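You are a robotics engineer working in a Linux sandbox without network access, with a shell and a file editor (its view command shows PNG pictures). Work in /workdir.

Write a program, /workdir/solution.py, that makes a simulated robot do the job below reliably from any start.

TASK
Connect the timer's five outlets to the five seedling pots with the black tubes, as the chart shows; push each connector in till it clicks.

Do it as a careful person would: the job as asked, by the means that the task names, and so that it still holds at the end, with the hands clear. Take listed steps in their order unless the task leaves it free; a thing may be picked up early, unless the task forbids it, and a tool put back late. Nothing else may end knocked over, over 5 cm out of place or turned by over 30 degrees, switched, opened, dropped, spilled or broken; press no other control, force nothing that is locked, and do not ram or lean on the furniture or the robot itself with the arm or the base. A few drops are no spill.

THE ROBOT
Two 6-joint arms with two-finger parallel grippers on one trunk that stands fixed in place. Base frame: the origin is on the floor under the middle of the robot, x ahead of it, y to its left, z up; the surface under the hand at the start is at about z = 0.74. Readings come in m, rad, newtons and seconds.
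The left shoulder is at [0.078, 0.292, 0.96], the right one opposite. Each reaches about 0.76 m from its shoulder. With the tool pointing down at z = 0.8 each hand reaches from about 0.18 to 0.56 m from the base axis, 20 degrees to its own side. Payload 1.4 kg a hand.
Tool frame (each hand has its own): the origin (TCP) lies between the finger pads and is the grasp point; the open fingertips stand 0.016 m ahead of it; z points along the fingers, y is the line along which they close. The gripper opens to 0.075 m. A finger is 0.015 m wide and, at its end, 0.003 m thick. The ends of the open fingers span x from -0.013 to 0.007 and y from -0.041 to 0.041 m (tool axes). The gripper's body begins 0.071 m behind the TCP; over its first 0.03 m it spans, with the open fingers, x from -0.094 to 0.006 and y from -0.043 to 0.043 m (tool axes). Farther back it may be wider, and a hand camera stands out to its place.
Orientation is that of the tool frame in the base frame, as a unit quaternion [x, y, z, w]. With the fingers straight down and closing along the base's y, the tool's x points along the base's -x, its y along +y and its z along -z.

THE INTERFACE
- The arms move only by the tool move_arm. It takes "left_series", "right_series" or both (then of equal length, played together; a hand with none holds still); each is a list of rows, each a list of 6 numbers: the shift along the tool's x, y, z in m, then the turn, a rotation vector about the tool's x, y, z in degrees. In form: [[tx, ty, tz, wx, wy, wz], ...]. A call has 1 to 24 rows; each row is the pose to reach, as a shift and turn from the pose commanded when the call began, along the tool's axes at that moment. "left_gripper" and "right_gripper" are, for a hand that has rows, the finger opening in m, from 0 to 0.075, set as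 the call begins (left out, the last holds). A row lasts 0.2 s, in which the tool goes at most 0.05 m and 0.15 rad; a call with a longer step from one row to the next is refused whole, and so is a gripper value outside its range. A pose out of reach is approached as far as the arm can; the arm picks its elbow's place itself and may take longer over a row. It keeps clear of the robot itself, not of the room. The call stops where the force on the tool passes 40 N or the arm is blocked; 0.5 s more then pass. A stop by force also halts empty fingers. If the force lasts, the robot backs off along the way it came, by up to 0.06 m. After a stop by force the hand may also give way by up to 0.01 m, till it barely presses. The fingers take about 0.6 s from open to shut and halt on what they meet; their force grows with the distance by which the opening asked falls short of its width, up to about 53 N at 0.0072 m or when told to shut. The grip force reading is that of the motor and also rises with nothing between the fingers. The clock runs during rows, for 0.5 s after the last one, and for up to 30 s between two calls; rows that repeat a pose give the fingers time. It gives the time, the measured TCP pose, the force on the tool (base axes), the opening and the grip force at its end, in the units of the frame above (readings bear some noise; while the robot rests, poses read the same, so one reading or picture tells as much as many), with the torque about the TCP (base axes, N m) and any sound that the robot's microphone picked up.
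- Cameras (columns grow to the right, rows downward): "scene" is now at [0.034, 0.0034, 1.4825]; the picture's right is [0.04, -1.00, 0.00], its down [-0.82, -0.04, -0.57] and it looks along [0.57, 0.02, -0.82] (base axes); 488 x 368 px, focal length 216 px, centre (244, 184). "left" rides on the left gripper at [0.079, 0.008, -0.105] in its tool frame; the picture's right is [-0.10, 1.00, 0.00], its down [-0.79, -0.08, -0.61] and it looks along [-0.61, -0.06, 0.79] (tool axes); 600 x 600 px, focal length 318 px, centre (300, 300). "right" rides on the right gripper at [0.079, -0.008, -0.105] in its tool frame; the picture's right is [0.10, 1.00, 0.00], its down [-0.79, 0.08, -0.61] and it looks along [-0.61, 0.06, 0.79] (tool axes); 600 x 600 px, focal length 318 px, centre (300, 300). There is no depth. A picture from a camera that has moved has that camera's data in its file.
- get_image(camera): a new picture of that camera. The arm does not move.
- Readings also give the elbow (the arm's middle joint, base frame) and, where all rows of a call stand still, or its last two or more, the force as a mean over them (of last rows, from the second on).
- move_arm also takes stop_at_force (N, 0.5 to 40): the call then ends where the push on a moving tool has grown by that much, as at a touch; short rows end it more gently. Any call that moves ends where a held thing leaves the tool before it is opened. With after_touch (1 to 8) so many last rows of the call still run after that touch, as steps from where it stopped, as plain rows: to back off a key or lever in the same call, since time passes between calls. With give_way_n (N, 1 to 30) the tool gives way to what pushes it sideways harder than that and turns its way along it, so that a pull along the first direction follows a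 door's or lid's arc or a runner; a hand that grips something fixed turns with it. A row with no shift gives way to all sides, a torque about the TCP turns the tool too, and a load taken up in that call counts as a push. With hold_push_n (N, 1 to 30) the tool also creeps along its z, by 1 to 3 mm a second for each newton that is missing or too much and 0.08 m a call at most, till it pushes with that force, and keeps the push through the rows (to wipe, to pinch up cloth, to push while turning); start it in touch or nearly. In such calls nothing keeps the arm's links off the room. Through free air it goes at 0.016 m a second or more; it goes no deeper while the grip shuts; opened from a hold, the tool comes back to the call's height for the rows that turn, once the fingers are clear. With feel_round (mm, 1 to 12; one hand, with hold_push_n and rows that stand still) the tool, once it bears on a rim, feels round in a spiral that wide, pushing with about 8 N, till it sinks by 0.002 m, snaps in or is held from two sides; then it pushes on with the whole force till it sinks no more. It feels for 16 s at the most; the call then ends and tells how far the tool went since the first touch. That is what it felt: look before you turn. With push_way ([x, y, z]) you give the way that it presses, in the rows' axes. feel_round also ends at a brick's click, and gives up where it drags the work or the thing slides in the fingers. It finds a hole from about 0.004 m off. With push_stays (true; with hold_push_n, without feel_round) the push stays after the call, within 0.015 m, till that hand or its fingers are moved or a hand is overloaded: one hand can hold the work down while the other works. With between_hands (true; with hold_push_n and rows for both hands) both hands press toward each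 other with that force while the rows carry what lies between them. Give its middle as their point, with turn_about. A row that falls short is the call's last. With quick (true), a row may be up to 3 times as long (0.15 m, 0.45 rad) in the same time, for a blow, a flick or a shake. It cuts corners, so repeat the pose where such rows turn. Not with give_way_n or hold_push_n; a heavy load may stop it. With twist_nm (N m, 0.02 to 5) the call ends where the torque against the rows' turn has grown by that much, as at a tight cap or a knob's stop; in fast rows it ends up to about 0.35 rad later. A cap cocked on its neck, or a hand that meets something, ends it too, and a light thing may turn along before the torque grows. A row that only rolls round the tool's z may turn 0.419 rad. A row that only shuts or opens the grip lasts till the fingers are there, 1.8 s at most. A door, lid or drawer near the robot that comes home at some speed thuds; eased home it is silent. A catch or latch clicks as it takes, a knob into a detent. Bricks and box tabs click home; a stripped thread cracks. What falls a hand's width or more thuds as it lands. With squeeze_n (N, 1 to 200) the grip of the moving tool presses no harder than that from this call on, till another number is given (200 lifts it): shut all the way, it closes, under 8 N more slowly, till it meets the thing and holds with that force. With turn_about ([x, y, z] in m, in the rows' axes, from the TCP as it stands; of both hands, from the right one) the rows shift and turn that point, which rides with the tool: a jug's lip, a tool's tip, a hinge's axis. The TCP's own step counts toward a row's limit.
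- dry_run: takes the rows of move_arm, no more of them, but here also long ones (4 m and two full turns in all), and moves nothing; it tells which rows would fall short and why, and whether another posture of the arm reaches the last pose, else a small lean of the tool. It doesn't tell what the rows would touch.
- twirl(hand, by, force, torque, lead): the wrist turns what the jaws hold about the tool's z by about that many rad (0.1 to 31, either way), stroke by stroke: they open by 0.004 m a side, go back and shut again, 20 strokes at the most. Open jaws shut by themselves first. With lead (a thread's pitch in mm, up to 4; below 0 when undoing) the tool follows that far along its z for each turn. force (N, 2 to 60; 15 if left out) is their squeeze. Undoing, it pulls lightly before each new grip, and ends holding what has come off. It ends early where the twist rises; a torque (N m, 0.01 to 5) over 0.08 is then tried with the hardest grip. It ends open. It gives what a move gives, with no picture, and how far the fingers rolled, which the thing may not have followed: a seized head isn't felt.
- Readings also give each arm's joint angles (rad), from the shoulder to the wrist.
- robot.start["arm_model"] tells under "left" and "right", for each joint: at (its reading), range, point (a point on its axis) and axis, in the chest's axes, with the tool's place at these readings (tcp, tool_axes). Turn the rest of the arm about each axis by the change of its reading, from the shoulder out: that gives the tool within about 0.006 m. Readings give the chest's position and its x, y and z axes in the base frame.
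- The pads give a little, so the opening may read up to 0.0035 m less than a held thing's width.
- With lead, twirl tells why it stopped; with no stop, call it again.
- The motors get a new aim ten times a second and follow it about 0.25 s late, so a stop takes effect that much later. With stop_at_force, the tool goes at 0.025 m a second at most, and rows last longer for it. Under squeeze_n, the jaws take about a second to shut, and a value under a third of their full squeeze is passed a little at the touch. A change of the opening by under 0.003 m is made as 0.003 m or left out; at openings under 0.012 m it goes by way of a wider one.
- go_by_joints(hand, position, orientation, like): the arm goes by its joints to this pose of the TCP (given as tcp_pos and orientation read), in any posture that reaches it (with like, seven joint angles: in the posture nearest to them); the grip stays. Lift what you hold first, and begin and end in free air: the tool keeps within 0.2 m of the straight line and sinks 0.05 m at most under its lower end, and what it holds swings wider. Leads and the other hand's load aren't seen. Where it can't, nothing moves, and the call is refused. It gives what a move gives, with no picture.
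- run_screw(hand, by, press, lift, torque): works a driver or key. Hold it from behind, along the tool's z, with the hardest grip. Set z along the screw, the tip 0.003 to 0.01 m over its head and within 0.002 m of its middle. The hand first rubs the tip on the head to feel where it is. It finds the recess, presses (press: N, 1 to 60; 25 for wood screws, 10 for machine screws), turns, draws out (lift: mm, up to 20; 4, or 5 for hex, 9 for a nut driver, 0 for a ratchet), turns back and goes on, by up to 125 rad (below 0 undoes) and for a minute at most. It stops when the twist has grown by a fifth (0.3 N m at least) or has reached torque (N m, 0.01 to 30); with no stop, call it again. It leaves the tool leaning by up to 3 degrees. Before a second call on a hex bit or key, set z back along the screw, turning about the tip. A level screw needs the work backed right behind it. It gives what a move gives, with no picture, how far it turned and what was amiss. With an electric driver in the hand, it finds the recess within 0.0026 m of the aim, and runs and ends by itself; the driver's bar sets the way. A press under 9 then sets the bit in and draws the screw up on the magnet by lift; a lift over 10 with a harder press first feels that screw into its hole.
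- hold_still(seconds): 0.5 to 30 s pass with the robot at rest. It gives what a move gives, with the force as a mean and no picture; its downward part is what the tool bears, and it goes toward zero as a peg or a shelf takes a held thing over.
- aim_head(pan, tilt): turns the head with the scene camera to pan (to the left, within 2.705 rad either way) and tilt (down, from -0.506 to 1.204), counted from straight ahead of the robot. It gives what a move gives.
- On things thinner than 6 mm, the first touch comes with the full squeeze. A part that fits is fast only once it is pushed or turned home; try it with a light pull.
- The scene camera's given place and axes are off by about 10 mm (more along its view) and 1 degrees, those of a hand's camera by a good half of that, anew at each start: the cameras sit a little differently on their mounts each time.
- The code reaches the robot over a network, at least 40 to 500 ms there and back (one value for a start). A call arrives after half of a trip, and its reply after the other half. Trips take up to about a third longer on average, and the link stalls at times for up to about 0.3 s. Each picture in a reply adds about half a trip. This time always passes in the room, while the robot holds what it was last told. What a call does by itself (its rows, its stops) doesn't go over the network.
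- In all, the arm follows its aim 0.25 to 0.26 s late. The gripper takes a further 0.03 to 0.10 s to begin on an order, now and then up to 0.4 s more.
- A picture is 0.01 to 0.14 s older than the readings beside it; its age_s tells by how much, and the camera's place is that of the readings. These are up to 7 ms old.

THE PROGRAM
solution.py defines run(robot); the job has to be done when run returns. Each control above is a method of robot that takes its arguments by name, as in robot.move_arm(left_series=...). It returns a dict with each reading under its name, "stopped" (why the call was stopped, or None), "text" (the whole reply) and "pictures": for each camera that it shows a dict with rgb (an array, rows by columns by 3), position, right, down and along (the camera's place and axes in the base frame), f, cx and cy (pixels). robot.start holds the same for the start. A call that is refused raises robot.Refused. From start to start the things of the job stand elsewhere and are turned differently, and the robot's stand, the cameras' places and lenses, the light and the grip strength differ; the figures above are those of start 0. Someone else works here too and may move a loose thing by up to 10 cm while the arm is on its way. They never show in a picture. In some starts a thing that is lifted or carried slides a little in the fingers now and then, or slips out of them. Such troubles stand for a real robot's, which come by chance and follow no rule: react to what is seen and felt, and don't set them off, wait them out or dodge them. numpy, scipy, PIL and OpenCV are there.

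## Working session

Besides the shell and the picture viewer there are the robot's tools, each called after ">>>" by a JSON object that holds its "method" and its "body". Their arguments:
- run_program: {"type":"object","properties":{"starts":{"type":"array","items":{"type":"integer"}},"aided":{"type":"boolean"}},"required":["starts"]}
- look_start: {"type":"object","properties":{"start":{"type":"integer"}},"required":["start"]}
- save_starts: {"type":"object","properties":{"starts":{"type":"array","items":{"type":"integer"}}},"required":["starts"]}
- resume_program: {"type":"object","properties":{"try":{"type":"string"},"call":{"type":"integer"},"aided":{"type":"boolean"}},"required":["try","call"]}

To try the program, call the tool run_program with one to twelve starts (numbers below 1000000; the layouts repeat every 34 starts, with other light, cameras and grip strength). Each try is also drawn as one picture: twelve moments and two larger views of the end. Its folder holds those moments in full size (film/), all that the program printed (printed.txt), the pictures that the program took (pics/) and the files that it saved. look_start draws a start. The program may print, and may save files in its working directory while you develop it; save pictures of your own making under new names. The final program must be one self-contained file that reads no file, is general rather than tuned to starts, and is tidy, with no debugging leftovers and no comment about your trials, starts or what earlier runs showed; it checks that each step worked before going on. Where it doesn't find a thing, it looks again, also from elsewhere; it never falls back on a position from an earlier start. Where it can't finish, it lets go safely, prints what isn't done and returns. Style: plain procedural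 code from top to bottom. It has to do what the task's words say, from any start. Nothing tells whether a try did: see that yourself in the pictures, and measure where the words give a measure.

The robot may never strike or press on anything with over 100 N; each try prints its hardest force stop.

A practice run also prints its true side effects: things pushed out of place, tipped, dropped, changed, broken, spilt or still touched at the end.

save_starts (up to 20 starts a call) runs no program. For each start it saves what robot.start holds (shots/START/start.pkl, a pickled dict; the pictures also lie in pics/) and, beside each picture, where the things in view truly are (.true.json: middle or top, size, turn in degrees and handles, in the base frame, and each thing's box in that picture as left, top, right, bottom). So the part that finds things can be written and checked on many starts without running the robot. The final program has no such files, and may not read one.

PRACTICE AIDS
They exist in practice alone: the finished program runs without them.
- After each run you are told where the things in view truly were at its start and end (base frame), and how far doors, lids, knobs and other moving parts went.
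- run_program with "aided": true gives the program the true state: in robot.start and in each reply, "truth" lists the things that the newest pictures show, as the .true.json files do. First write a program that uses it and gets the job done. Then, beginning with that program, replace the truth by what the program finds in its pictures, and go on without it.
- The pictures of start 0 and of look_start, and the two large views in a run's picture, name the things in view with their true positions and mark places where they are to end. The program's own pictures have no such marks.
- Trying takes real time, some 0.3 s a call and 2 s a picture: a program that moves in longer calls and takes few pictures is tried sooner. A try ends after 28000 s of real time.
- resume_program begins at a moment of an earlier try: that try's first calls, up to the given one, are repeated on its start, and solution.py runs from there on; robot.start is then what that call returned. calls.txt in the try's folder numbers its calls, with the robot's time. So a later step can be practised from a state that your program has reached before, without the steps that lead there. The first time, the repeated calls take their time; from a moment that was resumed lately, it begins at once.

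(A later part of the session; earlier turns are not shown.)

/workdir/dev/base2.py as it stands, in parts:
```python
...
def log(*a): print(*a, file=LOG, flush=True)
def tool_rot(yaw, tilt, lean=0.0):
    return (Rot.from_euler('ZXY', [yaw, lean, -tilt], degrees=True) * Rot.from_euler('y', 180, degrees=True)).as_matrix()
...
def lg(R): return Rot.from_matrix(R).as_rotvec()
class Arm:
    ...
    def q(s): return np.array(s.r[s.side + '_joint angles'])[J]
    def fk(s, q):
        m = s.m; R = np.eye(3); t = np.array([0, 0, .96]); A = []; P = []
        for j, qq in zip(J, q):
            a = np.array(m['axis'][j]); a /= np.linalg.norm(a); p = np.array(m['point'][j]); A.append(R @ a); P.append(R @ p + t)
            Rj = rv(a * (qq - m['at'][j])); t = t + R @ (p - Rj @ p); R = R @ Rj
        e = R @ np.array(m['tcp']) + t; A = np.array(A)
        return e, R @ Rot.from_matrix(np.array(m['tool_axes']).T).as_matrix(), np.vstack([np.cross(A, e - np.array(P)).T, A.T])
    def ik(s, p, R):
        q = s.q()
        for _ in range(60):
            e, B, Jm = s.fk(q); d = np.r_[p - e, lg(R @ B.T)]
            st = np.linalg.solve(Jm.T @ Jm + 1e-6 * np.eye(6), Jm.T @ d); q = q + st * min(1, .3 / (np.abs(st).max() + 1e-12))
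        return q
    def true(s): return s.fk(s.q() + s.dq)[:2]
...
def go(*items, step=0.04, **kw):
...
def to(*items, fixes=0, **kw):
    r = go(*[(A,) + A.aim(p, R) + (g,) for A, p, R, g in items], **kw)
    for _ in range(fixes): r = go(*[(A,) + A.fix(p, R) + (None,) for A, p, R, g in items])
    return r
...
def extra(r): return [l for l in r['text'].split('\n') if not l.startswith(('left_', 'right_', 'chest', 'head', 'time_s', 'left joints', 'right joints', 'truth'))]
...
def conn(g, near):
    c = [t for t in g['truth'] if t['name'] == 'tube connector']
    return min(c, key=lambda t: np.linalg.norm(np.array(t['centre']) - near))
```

View /workdir/tmp/a.png

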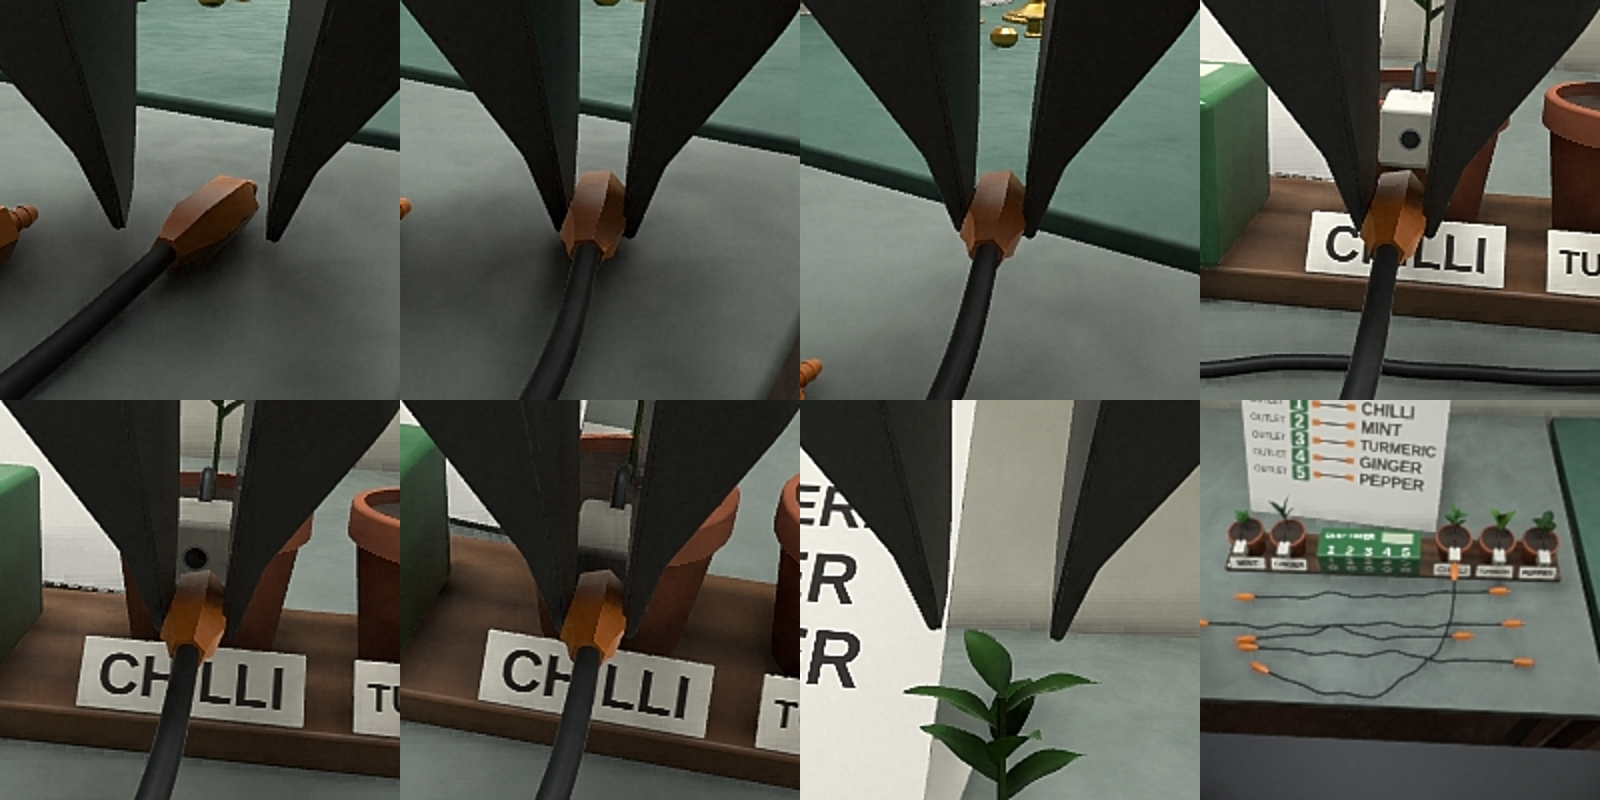

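```bash
cd /workdir; cat > dev/stiff.py <<'EOF'
import os; os.chdir('/workdir/tmp')
exec(open('/workdir/dev/base2.py').read())
class Rb: start=pickle.load(open('/workdir/shots/0/start.pkl','rb'))
A=Arm(Rb,'right',[0]*6)
o=pickle.load(open('/workdir/runs/007_start0/out.pkl','rb'))
for k in (7,8,9):
    r=o[k][3]; q=np.array(r['right_joint angles'])[J]; e,B,Jm=A.fk(q); w=np.r_[r['right_wrist_force'],r['right_moment']]
    print(o[k][0],q,'tau',Jm.T@w,'w',w,'rot',np.degrees(lg(B@tool_rot(0,33).T)))
r=o[8][3]; q=np.array(r['right_joint angles'])[J]; dq=np.array(o[9][3]['right_joint angles'])[J]-q
print(dq,(A.fk(q)[2].T@np.r_[r['right_wrist_force'],r['right_moment']])/dq)
print(A.fk(q)[2])
EOF
python3 dev/stiff.py; cat runs/007_start0/calls.txt | sed -n 26,36p
```

```text
near [0.576 0.588 1.784 0.244 1.888 0.476] tau [-0.4244  0.9682  1.5549  0.863   0.1367 -0.0957] w [-2.5  -2.4  -1.1   0.    0.   -0.01] rot [-0.562  -1.7202  0.6338]
pushed [0.527 0.785 1.349 0.684 1.792 0.419] tau [ 2.0704  0.1353  2.9679  2.7425 -0.6924 -0.0613] w [-12.8   -2.     3.1    0.05  -0.02   0.02] rot [-3.7966 10.8221  3.0904]
open [0.506 0.785 1.33  0.511 1.848 0.421] tau [-0.2057  1.2992  2.0457  1.3642 -0.0063 -0.0885] w [-4.5  -2.6  -1.2   0.03  0.11 -0.01] rot [-0.908  -0.1833  0.39  ]
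[-0.021  0.    -0.019 -0.173  0.056  0.002] [ -98.5912       inf -156.2059  -15.8523  -12.3641  -30.6274]
[[-0.227  -0.1157 -0.2772 -0.2079  0.0784 -0.0026]
 [ 0.4279 -0.0674 -0.1613 -0.121  -0.1467  0.0438]
 [ 0.     -0.464  -0.2774 -0.0382  0.018  -0.0027]
 [ 0.     -0.503  -0.503  -0.503  -0.8195  0.3784]
 [ 0.      0.8643  0.8643  0.8643 -0.4769 -0.0336]
 [ 1.      0.     -0.     -0.     -0.3179 -0.925 ]]
26 25.9 s move_arm
27 26.9 s move_arm
28 28.0 s move_arm
29 28.9 s move_arm
30 29.9 s move_arm
31 30.2 s get_image
32 49.1 s move_arm
33 49.4 s get_image
34 50.7 s move_arm
35 51.0 s get_image
36 52.3 s move_arm/workdir/dev/stiff.py:10: RuntimeWarning: divide by zero encountered in divide
  print(dq,(A.fk(q)[2].T@np.r_[r['right_wrist_force'],r['right_moment']])/dq)
```

```bash
cd /workdir; cat dev/base2.py > solution.py; cat >> solution.py <<'EOF'
import os
K = np.array([80, 80, 80, 10, 10, 10.])
def run(robot):
    log(os.getcwd(), os.path.exists('/workdir/dev/base2.py'), list(robot.start.keys()))
    st = dict(robot.start); r = robot.hold_still(seconds=0.5)
    class Rb: pass
    robot.start.update(r)
    R = Arm(robot, 'right', [-0.96, 0.95, -0.56, 1.6, -1.16, 0.36])
    out = []
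    def snap(name, cam):
        g = robot.get_image(camera=cam)
        out.append((name, cam, g['pictures'][cam], {k: v for k, v in R.r.items() if k != 'pictures'}, g.get('truth'), R.p, R.R))
        pickle.dump(out, open('out.pkl', 'wb'))
        return g
    R0 = tool_rot(0, 33); S = np.array([0.504, -0.0764, 0.8071]); off = R0 @ [-0.0011, 0.0011, 0.0097]
    p = S - [0.023 + 0.005, 0, 0] - off
    for k in range(4):
        e = R.true()[0]; go((R, R.p + (p - e) * 0.9, R.R, None))
        if np.linalg.norm((R.true()[0] - p)[1:]) < 0.001: break
    log(conn(snap('near', 'right'), p))
    for F, x in ((0, 0.0), (1.5, 0.003), (3, 0.005), (6, .006), (9, .007), (12, .008), (16, .009), (20, .01), (25, .01), (10, .01), (0, .01)):
        qs = R.ik(S - [0.023 - x, 0, 0] - off, R0) - R.dq
        qc = qs + R.fk(qs)[2][:3].T @ [F, 0, 0] / K
        r = go((R,) + R.fk(qc)[:2] + (None,), step=0.01); g = snap('push', 'right'); c = conn(g, p)
        log('F', F, c['centre'], c['yaw'], c['tilt'], 'dq', (R.q() - qs) * 1000, 'lag', (qc - R.q()) * 1000, extra(r))
    go((R, R.p, R.R, 0.025)); g = snap('open', 'right'); log(conn(g, p))
    e, B = R.true(); to((R, e + [-0.02, 0, 0.04], B, None)); g = snap('away', 'right'); log(conn(g, p))
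EOF
```

```text
(no output)
```

>>> {"method": "resume_program", "body": {"try": "runs/007_start0", "call": 31, "aided": true}}

```text
start 0: the program ran to its end; ended at 65 s after 32 calls; force stops 0; side effects: none; picture: runs/008_start0/film.png
truly, at the start (base frame, m): drip tube middle [0.294, 0.009, 0.743]; tube connector middle [0.294, 0.263, 0.746], turned 0.0 degrees; tube connector middle [0.295, -0.245, 0.746], turned -180.0 degrees; drip tube middle [0.336, 0.051, 0.743]; tube connector middle [0.34, 0.305, 0.746], turned -1.0 degrees; tube connector middle [0.332, -0.203, 0.746], turned 179.0 degrees; drip tube middle [0.381, 0.158, 0.744]; tube connector middle [0.384, 0.411, 0.746], turned 2.0 degrees; tube connector middle [0.379, -0.095, 0.746], turned -177.0 degrees; drip tube middle [0.391, 0.062, 0.743]; tube connector middle [0.355, 0.313, 0.746], turned 10.0 degrees; tube connector middle [0.408, -0.191, 0.746], turned -177.0 degrees; drip tube middle [0.462, 0.083, 0.743]; tube connector middle [0.445, 0.336, 0.746], turned 4.0 degrees; tube connector middle [0.48, -0.171, 0.746], turned -176.0 degrees
truly, at the end (base frame, m): drip tube middle [0.321, 0.052, 0.76]; tube connector middle [0.302, 0.273, 0.746], turned -24.0 degrees; tube connector middle [0.492, -0.075, 0.808], turned -90.0 degrees; drip tube middle [0.336, 0.051, 0.743]; tube connector middle [0.34, 0.305, 0.746], turned -1.0 degrees; tube connector middle [0.332, -0.203, 0.746], turned 179.0 degrees; drip tube middle [0.381, 0.158, 0.744]; tube connector middle [0.384, 0.411, 0.746], turned 2.0 degrees; tube connector middle [0.379, -0.095, 0.746], turned -177.0 degrees; drip tube middle [0.391, 0.062, 0.743]; tube connector middle [0.355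, 0.313, 0.746], turned 10.0 degrees; tube connector middle [0.408, -0.191, 0.746], turned -177.0 degrees; drip tube middle [0.462, 0.083, 0.743]; tube connector middle [0.445, 0.336, 0.746], turned 4.0 degrees; tube connector middle [0.48, -0.171, 0.746], turned -176.0 degrees; brown sampler box lid flap middle [0.445, 0.613, 0.741], turned to 0.0 degrees (shut 90.0, open 0.0)
truly, parts that move: brown sampler box lid flap turns from 90 (shut) to 0 (open) degrees: 0 at the start, 0 to 0 on the way, 0 at the end
```

```bash
cd /workdir; d=$(ls -d runs/* | tail -1); cat $d/log.txt | cut -c1-330
```

```text
/workdir/runs/008_start0 True ['stopped', 'text', 'time_s', 'left_tcp_pos', 'left_orientation', 'left_wrist_force', 'left_moment', 'left_opening', 'left_finger_force', 'left_joint angles', 'left_elbow', 'right_tcp_pos', 'right_orientation', 'right_wrist_force', 'right_moment', 'right_opening', 'right_finger_force', 'right_joint 
right 32.6 true [ 0.4714 -0.0778  0.8165] F [-3.0, -1.9, -0.1] open 0.012 53.1 None {}
right 33.6 true [ 0.4709 -0.0772  0.8161] F [-0.6, -0.7, -0.5] open 0.012 52.7 None {}
right 34.5 true [ 0.4702 -0.0765  0.8152] F [-1.3, -0.1, 0.7] open 0.012 53.1 None {}
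right 35.5 true [ 0.4706 -0.0773  0.8152] F [-0.4, 0.0, 0.6] open 0.012 52.9 None {}
{'name': 'tube connector', 'centre': [0.477, -0.076, 0.808], 'size': [0.014, 0.012, 0.042], 'yaw': -90.0, 'tilt': 90, 'foot_top_z': [0.801, 0.816]}
right 36.9 true [ 0.474  -0.0772  0.8142] F [-3.1, -1.9, 0.2] open 0.012 53.1 None {}
F 0 [0.48, -0.075, 0.808] -90.0 90 dq [ 3.1647  2.6396 -4.253   7.9638  6.2693  5.4362] lag [-3.1647 -2.6396  4.253  -7.9638 -6.2693 -5.4362] []
right 38.5 true [ 0.4776 -0.0778  0.8148] F [-4.8, -1.9, 0.0] open 0.012 52.5 None {}
F 1.5 [0.483, -0.075, 0.808] -90.0 90 dq [ 1.8527 -0.5187  0.591   1.2366  8.0554  8.8022] lag [ -6.1463  -1.6643  -6.1968 -29.7057   3.1115  -8.8793] []
right 40.1 true [ 0.4791 -0.0781  0.8149] F [-6.5, -2.2, 0.1] open 0.012 53.3 None {}
F 3 [0.484, -0.075, 0.808] -90.0 90 dq [ 1.2869  1.0101 -5.0967 12.0244  7.236  11.0218] lag [ -9.875   -5.3819  -6.1051 -69.0442  15.0019 -11.176 ] []
right 42.0 true [ 0.4808 -0.0786  0.8158] F [-8.1, -0.6, -1.6] open 0.012 53.4 None {}
F 6 [0.485, -0.075, 0.808] -90.0 90 dq [ 0.4967  0.2646 -7.4152 14.4     9.8232 11.1245] lag [ -17.6737   -9.0141  -14.9778 -128.5205   34.5572  -11.4326] []
right 43.8 true [ 0.4828 -0.0785  0.8156] F [-11.4, -1.4, 0.2] open 0.012 53.1 None {}
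F 9 [0.486, -0.075, 0.808] -90.0 90 dq [-0.2982  2.5124 -9.7168 12.7633 10.4085 12.2223] lag [ -25.4685  -15.6454  -23.8568 -184.0645   56.0196  -12.6844] []
right 45.6 true [ 0.4849 -0.0792  0.8166] F [-14.3, -2.8, -0.1] open 0.012 53.2 None {}
F 12 [0.487, -0.075, 0.808] -90.0 90 dq [-2.098  -0.2466 -7.0012  7.1143 11.9917 11.3154] lag [ -32.2594  -17.2757  -37.7416 -235.6757   76.3896  -11.9312] []
right 47.6 true [ 0.4899 -0.0796  0.8162] F [-14.4, -1.4, -2.9] open 0.012 53.1 None {'heard': 'snap'}
F 16 [0.492, -0.075, 0.808] -90.0 91 dq [ -5.9025   3.9875  -7.2684 -10.547   14.5729   7.4039] lag [ -39.9098  -27.366   -52.3585 -294.4132  103.0173   -8.2244] ['heard: snap']
right 50.1 true [ 0.4859 -0.078   0.8145] F [0.1, 1.6, -1.2] open 0.012 52.7 stopped in row 4 (right hand): the arm was blocked; the commanded pose is now the measured one {'stops so far': 1}
F 20 [0.492, -0.075, 0.808] -90.0 90 dq [-4.7118  3.2148 -6.5181  5.7792 -5.8478  8.4876] lag [ -52.5565  -32.457   -67.9767 -387.2426  152.5223   -9.5127] ['stops so far: 1', 'stopped in row 4 (right hand): the arm was blocked; the commanded pose is now the measured one']
right 55.4 true [ 0.4861 -0.0783  0.8151] F [0.8, 1.3, -5.3] open 0.012 52.7 stopped in row 18 (right hand): the arm was blocked; the commanded pose is now the measured one {'stops so far': 2}
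F 25 [0.492, -0.075, 0.808] -90.0 90 dq [-10.7118 -10.7852  21.4819 -29.2208 -20.8478   8.4876] lag [ -60.8736  -25.7675 -114.6004 -447.6085  204.191    -9.769 ] ['stops so far: 2', 'stopped in row 18 (right hand): the arm was blocked; the commanded pose is now the measured one']
right 58.2 true [ 0.489  -0.0793  0.8162] F [-10.9, -1.1, -3.2] open 0.012 52.8 None {'stops so far': 2}
F 10 [0.492, -0.075, 0.808] -90.0 91 dq [ -6.7118  -9.7852  21.4819 -40.2208   3.1522   1.4876] lag [ -21.9224   -4.8359  -58.7293 -150.5109   70.1851   -2.0002] ['stops so far: 2']
right 61.1 true [ 0.4857 -0.0767  0.8148] F [-1.6, -0.9, -2.0] open 0.012 52.8 None {'stops so far': 2}
F 0 [0.492, -0.075, 0.808] -90.0 91 dq [  2.2882  -5.7852  16.4819 -27.2208   6.1522   3.4876] lag [ -2.2882   5.7852 -16.4819  27.2208  -6.1522  -3.4876] ['stops so far: 2']
right 62.7 true [ 0.4865 -0.0782  0.8149] F [-2.3, -1.3, 0.1] open 0.0249 0.0 None {'stops so far': 2}
{'name': 'tube connector', 'centre': [0.492, -0.075, 0.808], 'size': [0.014, 0.012, 0.042], 'yaw': -90.0, 'tilt': 91, 'foot_top_z': [0.8, 0.816]}
right 64.5 true [ 0.4764 -0.0793  0.8535] F [3.1, 1.5, 0.1] open 0.0249 0.1 None {'stops so far': 2}
{'name': 'tube connector', 'centre': [0.492, -0.075, 0.808], 'size': [0.014, 0.012, 0.042], 'yaw': -90.0, 'tilt': 91, 'foot_top_z': [0.8, 0.816]}
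```

```bash
cd /workdir; ls; ls dev runs tmp | head -120; cat dev/base2.py
```

```text
dev
pics
runs
shots
solution.py
start0
tmp
dev:
anchor.py
ba.py
ba2.py
base.py
base2.py
fingers.py
fitboard.py
fitkin.py
kin.py
ortho.py
ov.py
sfm.py
stiff.py

runs:
002_start1
004_start0
005_start0
005_start34
006_start0
007_start0
008_start0

tmp:
a.png
ba.pkl
ba2.pkl
log.txt
scenes0.png
scenes12.png
scenes16.png
scenes24.png
scenes4.png
scenes8.png
tracks.pkl
import numpy as np, cv2, pickle, time
from scipy.spatial.transform import Rotation as Rot
np.set_printoptions(precision=4, suppress=True, linewidth=200)
J = [0, 1, 3, 4, 5, 6]
LOG = open('log.txt', 'w')
def log(*a): print(*a, file=LOG, flush=True)
def tool_rot(yaw, tilt, lean=0.0):
    return (Rot.from_euler('ZXY', [yaw, lean, -tilt], degrees=True) * Rot.from_euler('y', 180, degrees=True)).as_matrix()
def rv(v): return cv2.Rodrigues(np.asarray(v, float))[0]
def lg(R): return Rot.from_matrix(R).as_rotvec()
class Arm:
    def __init__(s, robot, side, dq):
        s.robot, s.side, s.dq = robot, side, np.radians(dq)
        s.m = robot.start['arm_model'][side]; s.r = robot.start; s.sync()
    def sync(s):
        s.p = np.array(s.r[s.side + '_tcp_pos']); s.R = Rot.from_quat(s.r[s.side + '_orientation']).as_matrix()
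    def q(s): return np.array(s.r[s.side + '_joint angles'])[J]
    def fk(s, q):
        m = s.m; R = np.eye(3); t = np.array([0, 0, .96]); A = []; P = []
        for j, qq in zip(J, q):
            a = np.array(m['axis'][j]); a /= np.linalg.norm(a); p = np.array(m['point'][j]); A.append(R @ a); P.append(R @ p + t)
            Rj = rv(a * (qq - m['at'][j])); t = t + R @ (p - Rj @ p); R = R @ Rj
        e = R @ np.array(m['tcp']) + t; A = np.array(A)
        return e, R @ Rot.from_matrix(np.array(m['tool_axes']).T).as_matrix(), np.vstack([np.cross(A, e - np.array(P)).T, A.T])
    def ik(s, p, R):
        q = s.q()
        for _ in range(60):
            e, B, Jm = s.fk(q); d = np.r_[p - e, lg(R @ B.T)]
            st = np.linalg.solve(Jm.T @ Jm + 1e-6 * np.eye(6), Jm.T @ d); q = q + st * min(1, .3 / (np.abs(st).max() + 1e-12))
        return q
    def true(s): return s.fk(s.q() + s.dq)[:2]
    def rows(s, p, R, step=0.04, ang=0.13, n=1):
        d = s.R.T @ (np.array(p) - s.p); w = lg(s.R.T @ R)
        n = max(n, int(np.ceil(max(np.linalg.norm(d) / step, np.linalg.norm(w) / ang))))
        return [[float(x) for x in np.r_[d * k / n, np.degrees(w) * k / n]] for k in range(1, n + 1)]
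    def aim(s, p, R): return s.fk(s.ik(np.array(p), R) - s.dq)[:2]
    def fix(s, p, R):
        e, B = s.true(); return s.p + (np.array(p) - e), R @ B.T @ s.R
def go(*items, step=0.04, **kw):
    n = max(len(A.rows(p, R, step)) for A, p, R, g in items); a = {}
    for A, p, R, g in items:
        a[A.side + '_series'] = A.rows(p, R, step, n=n)
        if g is not None: a[A.side + '_gripper'] = g
    r = items[0][0].robot.move_arm(**a, **kw)
    for A, p, R, g in items:
        A.r = r; A.p, A.R = np.array(p), R
        if r['stopped'] or 'hold_push_n' in kw: A.sync()
        log(A.side, r['time_s'], 'true', A.true()[0], 'F', r[A.side + '_wrist_force'], 'open', r[A.side + '_opening'], r[A.side + '_finger_force'], r['stopped'], {k: v for k, v in r.items() if not k.startswith(('left', 'right', 'chest', 'head', 'text', 'truth', 'pict', 'time', 'stopped'))})
    return r
def to(*items, fixes=0, **kw):
    r = go(*[(A,) + A.aim(p, R) + (g,) for A, p, R, g in items], **kw)
    for _ in range(fixes): r = go(*[(A,) + A.fix(p, R) + (None,) for A, p, R, g in items])
    return r
PLAY = np.array([0.007, 0.011, 0.012, 0.013, 0.009, 0.007])
def extra(r): return [l for l in r['text'].split('\n') if not l.startswith(('left_', 'right_', 'chest', 'head', 'time_s', 'left joints', 'right joints', 'truth'))]
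def settle(A, p, R, n=4, tol=0.0012):
    qs = A.ik(np.array(p), R) - A.dq
    for k in range(n):
        e, B = A.true(); 
        if np.linalg.norm(e - p) < tol and np.linalg.norm(lg(R @ B.T)) < 0.02: break
        q = A.q(); qc = A.ik(A.p, A.R); d = qs - q; lag = qc - q
        same = np.sign(d) * lag > 0.6 * PLAY
        qc = np.where(np.abs(d) < 0.0015, qc, np.where(same, qc + d, qs + np.sign(d) * PLAY * 0.8))
        go((A,) + A.fk(qc)[:2] + (None,))
    log('settled', k, (A.true()[0] - p) * 1000)
def conn(g, near):
    c = [t for t in g['truth'] if t['name'] == 'tube connector']
    return min(c, key=lambda t: np.linalg.norm(np.array(t['centre']) - near))
```

```bash
cd /workdir; cat solution.py | tail -80; cat dev/fitboard.py; cat dev/fingers.py; cat dev/kin.py
```

```text
        s.p = np.array(s.r[s.side + '_tcp_pos']); s.R = Rot.from_quat(s.r[s.side + '_orientation']).as_matrix()
    def q(s): return np.array(s.r[s.side + '_joint angles'])[J]
    def fk(s, q):
        m = s.m; R = np.eye(3); t = np.array([0, 0, .96]); A = []; P = []
        for j, qq in zip(J, q):
            a = np.array(m['axis'][j]); a /= np.linalg.norm(a); p = np.array(m['point'][j]); A.append(R @ a); P.append(R @ p + t)
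            Rj = rv(a * (qq - m['at'][j])); t = t + R @ (p - Rj @ p); R = R @ Rj
        e = R @ np.array(m['tcp']) + t; A = np.array(A)
        return e, R @ Rot.from_matrix(np.array(m['tool_axes']).T).as_matrix(), np.vstack([np.cross(A, e - np.array(P)).T, A.T])
    def ik(s, p, R):
        q = s.q()
        for _ in range(60):
            e, B, Jm = s.fk(q); d = np.r_[p - e, lg(R @ B.T)]
            st = np.linalg.solve(Jm.T @ Jm + 1e-6 * np.eye(6), Jm.T @ d); q = q + st * min(1, .3 / (np.abs(st).max() + 1e-12))
        return q
    def true(s): return s.fk(s.q() + s.dq)[:2]
    def rows(s, p, R, step=0.04, ang=0.13, n=1):
        d = s.R.T @ (np.array(p) - s.p); w = lg(s.R.T @ R)
        n = max(n, int(np.ceil(max(np.linalg.norm(d) / step, np.linalg.norm(w) / ang))))
        return [[float(x) for x in np.r_[d * k / n, np.degrees(w) * k / n]] for k in range(1, n + 1)]
    def aim(s, p, R): return s.fk(s.ik(np.array(p), R) - s.dq)[:2]
    def fix(s, p, R):
        e, B = s.true(); return s.p + (np.array(p) - e), R @ B.T @ s.R
def go(*items, step=0.04, **kw):
    n = max(len(A.rows(p, R, step)) for A, p, R, g in items); a = {}
    for A, p, R, g in items:
        a[A.side + '_series'] = A.rows(p, R, step, n=n)
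        if g is not None: a[A.side + '_gripper'] = g
    r = items[0][0].robot.move_arm(**a, **kw)
    for A, p, R, g in items:
        A.r = r; A.p, A.R = np.array(p), R
        if r['stopped'] or 'hold_push_n' in kw: A.sync()
        log(A.side, r['time_s'], 'true', A.true()[0], 'F', r[A.side + '_wrist_force'], 'open', r[A.side + '_opening'], r[A.side + '_finger_force'], r['stopped'], {k: v for k, v in r.items() if not k.startswith(('left', 'right', 'chest', 'head', 'text', 'truth', 'pict', 'time', 'stopped'))})
    return r
def to(*items, fixes=0, **kw):
    r = go(*[(A,) + A.aim(p, R) + (g,) for A, p, R, g in items], **kw)
    for _ in range(fixes): r = go(*[(A,) + A.fix(p, R) + (None,) for A, p, R, g in items])
    return r
PLAY = np.array([0.007, 0.011, 0.012, 0.013, 0.009, 0.007])
def extra(r): return [l for l in r['text'].split('\n') if not l.startswith(('left_', 'right_', 'chest', 'head', 'time_s', 'left joints', 'right joints', 'truth'))]
def settle(A, p, R, n=4, tol=0.0012):
    qs = A.ik(np.array(p), R) - A.dq
    for k in range(n):
        e, B = A.true(); 
        if np.linalg.norm(e - p) < tol and np.linalg.norm(lg(R @ B.T)) < 0.02: break
        q = A.q(); qc = A.ik(A.p, A.R); d = qs - q; lag = qc - q
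        same = np.sign(d) * lag > 0.6 * PLAY
        qc = np.where(np.abs(d) < 0.0015, qc, np.where(same, qc + d, qs + np.sign(d) * PLAY * 0.8))
        go((A,) + A.fk(qc)[:2] + (None,))
    log('settled', k, (A.true()[0] - p) * 1000)
def conn(g, near):
    c = [t for t in g['truth'] if t['name'] == 'tube connector']
    return min(c, key=lambda t: np.linalg.norm(np.array(t['centre']) - near))
import os
K = np.array([80, 80, 80, 10, 10, 10.])
def run(robot):
    log(os.getcwd(), os.path.exists('/workdir/dev/base2.py'), list(robot.start.keys()))
    st = dict(robot.start); r = robot.hold_still(seconds=0.5)
    class Rb: pass
    robot.start.update(r)
    R = Arm(robot, 'right', [-0.96, 0.95, -0.56, 1.6, -1.16, 0.36])
    out = []
    def snap(name, cam):
        g = robot.get_image(camera=cam)
        out.append((name, cam, g['pictures'][cam], {k: v for k, v in R.r.items() if k != 'pictures'}, g.get('truth'), R.p, R.R))
        pickle.dump(out, open('out.pkl', 'wb'))
        return g
    R0 = tool_rot(0, 33); S = np.array([0.504, -0.0764, 0.8071]); off = R0 @ [-0.0011, 0.0011, 0.0097]
    p = S - [0.023 + 0.005, 0, 0] - off
    for k in range(4):
        e = R.true()[0]; go((R, R.p + (p - e) * 0.9, R.R, None))
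        if np.linalg.norm((R.true()[0] - p)[1:]) < 0.001: break
    log(conn(snap('near', 'right'), p))
    for F, x in ((0, 0.0), (1.5, 0.003), (3, 0.005), (6, .006), (9, .007), (12, .008), (16, .009), (20, .01), (25, .01), (10, .01), (0, .01)):
        qs = R.ik(S - [0.023 - x, 0, 0] - off, R0) - R.dq
        qc = qs + R.fk(qs)[2][:3].T @ [F, 0, 0] / K
        r = go((R,) + R.fk(qc)[:2] + (None,), step=0.01); g = snap('push', 'right'); c = conn(g, p)
        log('F', F, c['centre'], c['yaw'], c['tilt'], 'dq', (R.q() - qs) * 1000, 'lag', (qc - R.q()) * 1000, extra(r))
    go((R, R.p, R.R, 0.025)); g = snap('open', 'right'); log(conn(g, p))
    e, B = R.true(); to((R, e + [-0.02, 0, 0.04], B, None)); g = snap('away', 'right'); log(conn(g, p))
__name__='x'
exec(open('/workdir/dev/ortho.py').read())
import warnings; warnings.simplefilter('ignore')
from scipy.ndimage import map_coordinates
views=[i for i in range(92) if cnt[i]>45]
G={i:np.log(cv2.GaussianBlur(V[i][2]['rgb'].astype(np.float32),(0,0),0.6).min(2)+10) for i in views}
def circle(c,r,n=16):
    a=np.arange(n)*2*np.pi/n; d=np.c_[0*a,np.cos(a),np.sin(a)]; return np.array(c)+r*d,d
def rect(c,u,v,w,h,nu=8,nv=3):
    P=[];N=[]
    for s in (-1,1):
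        for t in np.linspace(-.85,.85,nu): P.append(c+u*w*t+s*v*h);N.append(s*v)
        for t in np.linspace(-.7,.7,nv): P.append(c+v*h*t+s*u*w);N.append(s*u)
    return np.array(P),np.array(N)
def fit(name,fun,x0,pol,rng=(8,5,3,2,2)):
    x=np.array(x0,float)
    for R in rng:
        P,N=fun(x); O=[]
        for i in views:
            if np.linalg.norm(P.mean(0)-Cs[i])>0.28 or (P.mean(0)-Cs[i])@Rs[i][:,2]<.05: continue
            u=proj(Rs[i],Cs[i],P); t=proj(Rs[i],Cs[i],P+1e-4*np.cross(N,fun.normal(x)))-u; n=np.c_[-t[:,1],t[:,0]]; n/=np.linalg.norm(n,axis=1)[:,None]
            n*=np.sign(((proj(Rs[i],Cs[i],P+1e-4*N)-u)*n).sum(1))[:,None]
            s=np.arange(-R-1,R+1.01,.25); q=u[:,None]+s[None,:,None]*n[:,None]-.5
            g=np.exp(map_coordinates(G[i],[q[...,1],q[...,0]],order=1)); d=-pol*(g[:,4:]-g[:,:-4]); k=d.argmax(1)
            ok=(map_coordinates(MS[i],[q[...,1],q[...,0]],order=0,cval=1).max(1)==0)&(d.max(1)>0.15*g.mean(1))
            O.append((i,ok,n,(u*n).sum(1)+s[2:-2][k]))
        def res(x):
            P,N=fun(x); return np.concatenate([((proj(Rs[i],Cs[i],P)*n).sum(1)-b)[ok] for i,ok,n,b in O])
        r=least_squares(res,x,loss='cauchy',f_scale=0.6,x_scale='jac'); x=r.x
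    print(name,x,len(r.fun),np.median(np.abs(r.fun)).round(2)); return x
ex=np.array([1.,0,0]);ey=np.array([0,1.,0]);ez=np.array([0,0,1.])
for k in range(5):
    g=lambda x:circle(x[:3],x[3]); g.normal=lambda x:ex
    x=fit('ring',g,[.510,.092+.037*(2-k),.768,.008],1,(6,4,3,2,2)); fit(' hole',g,np.r_[x[:3],.0027],-1,(2,2))
for y in (.342,.256,-.077,-.163,-.249):
    g=lambda x:rect(x[:3],ey,ex*np.cos(x[5])+ez*np.sin(x[5]),x[3],x[4]); g.normal=lambda x:np.cross(ey,ex*np.cos(x[5])+ez*np.sin(x[5]))
    fit('label',g,[.521,y,.759,.036,.012,.8],1)
    g=lambda x:circle(x[:3],x[3]); g.normal=lambda x:ex
    x=fit(' sockhole',g,[.510,y,.803,.003],-1,(6,4,3,2,2))
    def g(x):
        P,N=rect(x[:3],ey,ez,x[3],x[4]); m=N[:,2]<-.5; return P[m],N[m]
    def g2(p): return g(np.r_[p[0],x[1],p[1]+.012,.011,.012])
    g2.normal=lambda x:ex
    fit('  bottom',g2,[x[0],x[2]-.009],1,(5,3,2))
import pickle,numpy as np,cv2
from scipy.spatial.transform import Rotation as Rot
np.set_printoptions(precision=4,suppress=True,linewidth=200)
def tips(rgb):
    g=cv2.GaussianBlur(cv2.resize(rgb.astype(np.float32).mean(2),None,fx=4,fy=4,interpolation=cv2.INTER_CUBIC),(0,0),2)
    m=(g<85).astype(np.uint8); n,lab=cv2.connectedComponents(m); m=lab==lab[540*4,300*4]
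    return m
o=pickle.load(open('/workdir/runs/006_start0/out.pkl','rb'))
for side in ('left','right'):
    for name,cam,p,r,t in o[:10]:
        if cam!=side: continue
        m=tips(p['rgb']); top=np.where(m.any(0),m.argmax(0),9999)
        a=top.argmin(); t2=top.copy(); t2[max(0,a-60):a+60]=9999; b=t2.argmin(); out=[]
        for c in sorted((a,b)):
            ys,xs=np.nonzero(m[top[c]:top[c]+10,c-30:c+30]); out+=[(xs.mean()+c-30+.5)/4,top[c]/4]
        R=Rot.from_quat(r[side+'_orientation']).as_matrix(); C=R.T@(p['position']-r[side+'_tcp_pos']); A=R.T@np.c_[p['right'],p['down'],p['along']]
        d=[A@np.r_[(np.array(u)-300)/317.9,1] for u in (out[:2],out[2:])]
        d=[x/np.hypot(x[0],x[2]) for x in d]
        print(side,r[side+'_opening'],np.array(out).round(1),d[0],d[1],abs(d[1][1]-d[0][1]).round(4),C)
import numpy as np, pickle
from scipy.spatial.transform import Rotation as Rot
from scipy.optimize import least_squares
M=pickle.load(open('/workdir/shots/0/start.pkl','rb'))['arm_model']
J=[0,1,3,4,5,6]
def fk(side,q):
    m=M[side]; R=np.eye(3); t=np.zeros(3); pts=[]
    for j,qq in zip(J,q):
        a=np.array(m['axis'][j]); a/=np.linalg.norm(a); p=np.array(m['point'][j]); pts.append(R@p+t+[0,0,.96])
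        Rj=Rot.from_rotvec(a*(qq-m['at'][j])).as_matrix()
        t=t+R@(p-Rj@p); R=R@Rj
    return R@np.array(m['tcp'])+t+[0,0,.96], R@np.array(m['tool_axes']).T, np.array(pts)
def ik(side,p,R):
    m=M[side]; lo,hi=np.array(m['range'])[J].T
    def f(q):
        a,B,_=fk(side,q); return np.r_[a-p,0.2*Rot.from_matrix(B.T@R).as_rotvec()]
    r=least_squares(f,[0.3,0.5,1.5,0.8,1.57,0.],bounds=(lo,hi))
    return r.x,np.linalg.norm(r.fun)
def tool_rot(yaw, tilt):
    return (Rot.from_euler('ZYX', [yaw, -tilt, 0], degrees=True) * Rot.from_euler('y', 180, degrees=True)).as_matrix()
```

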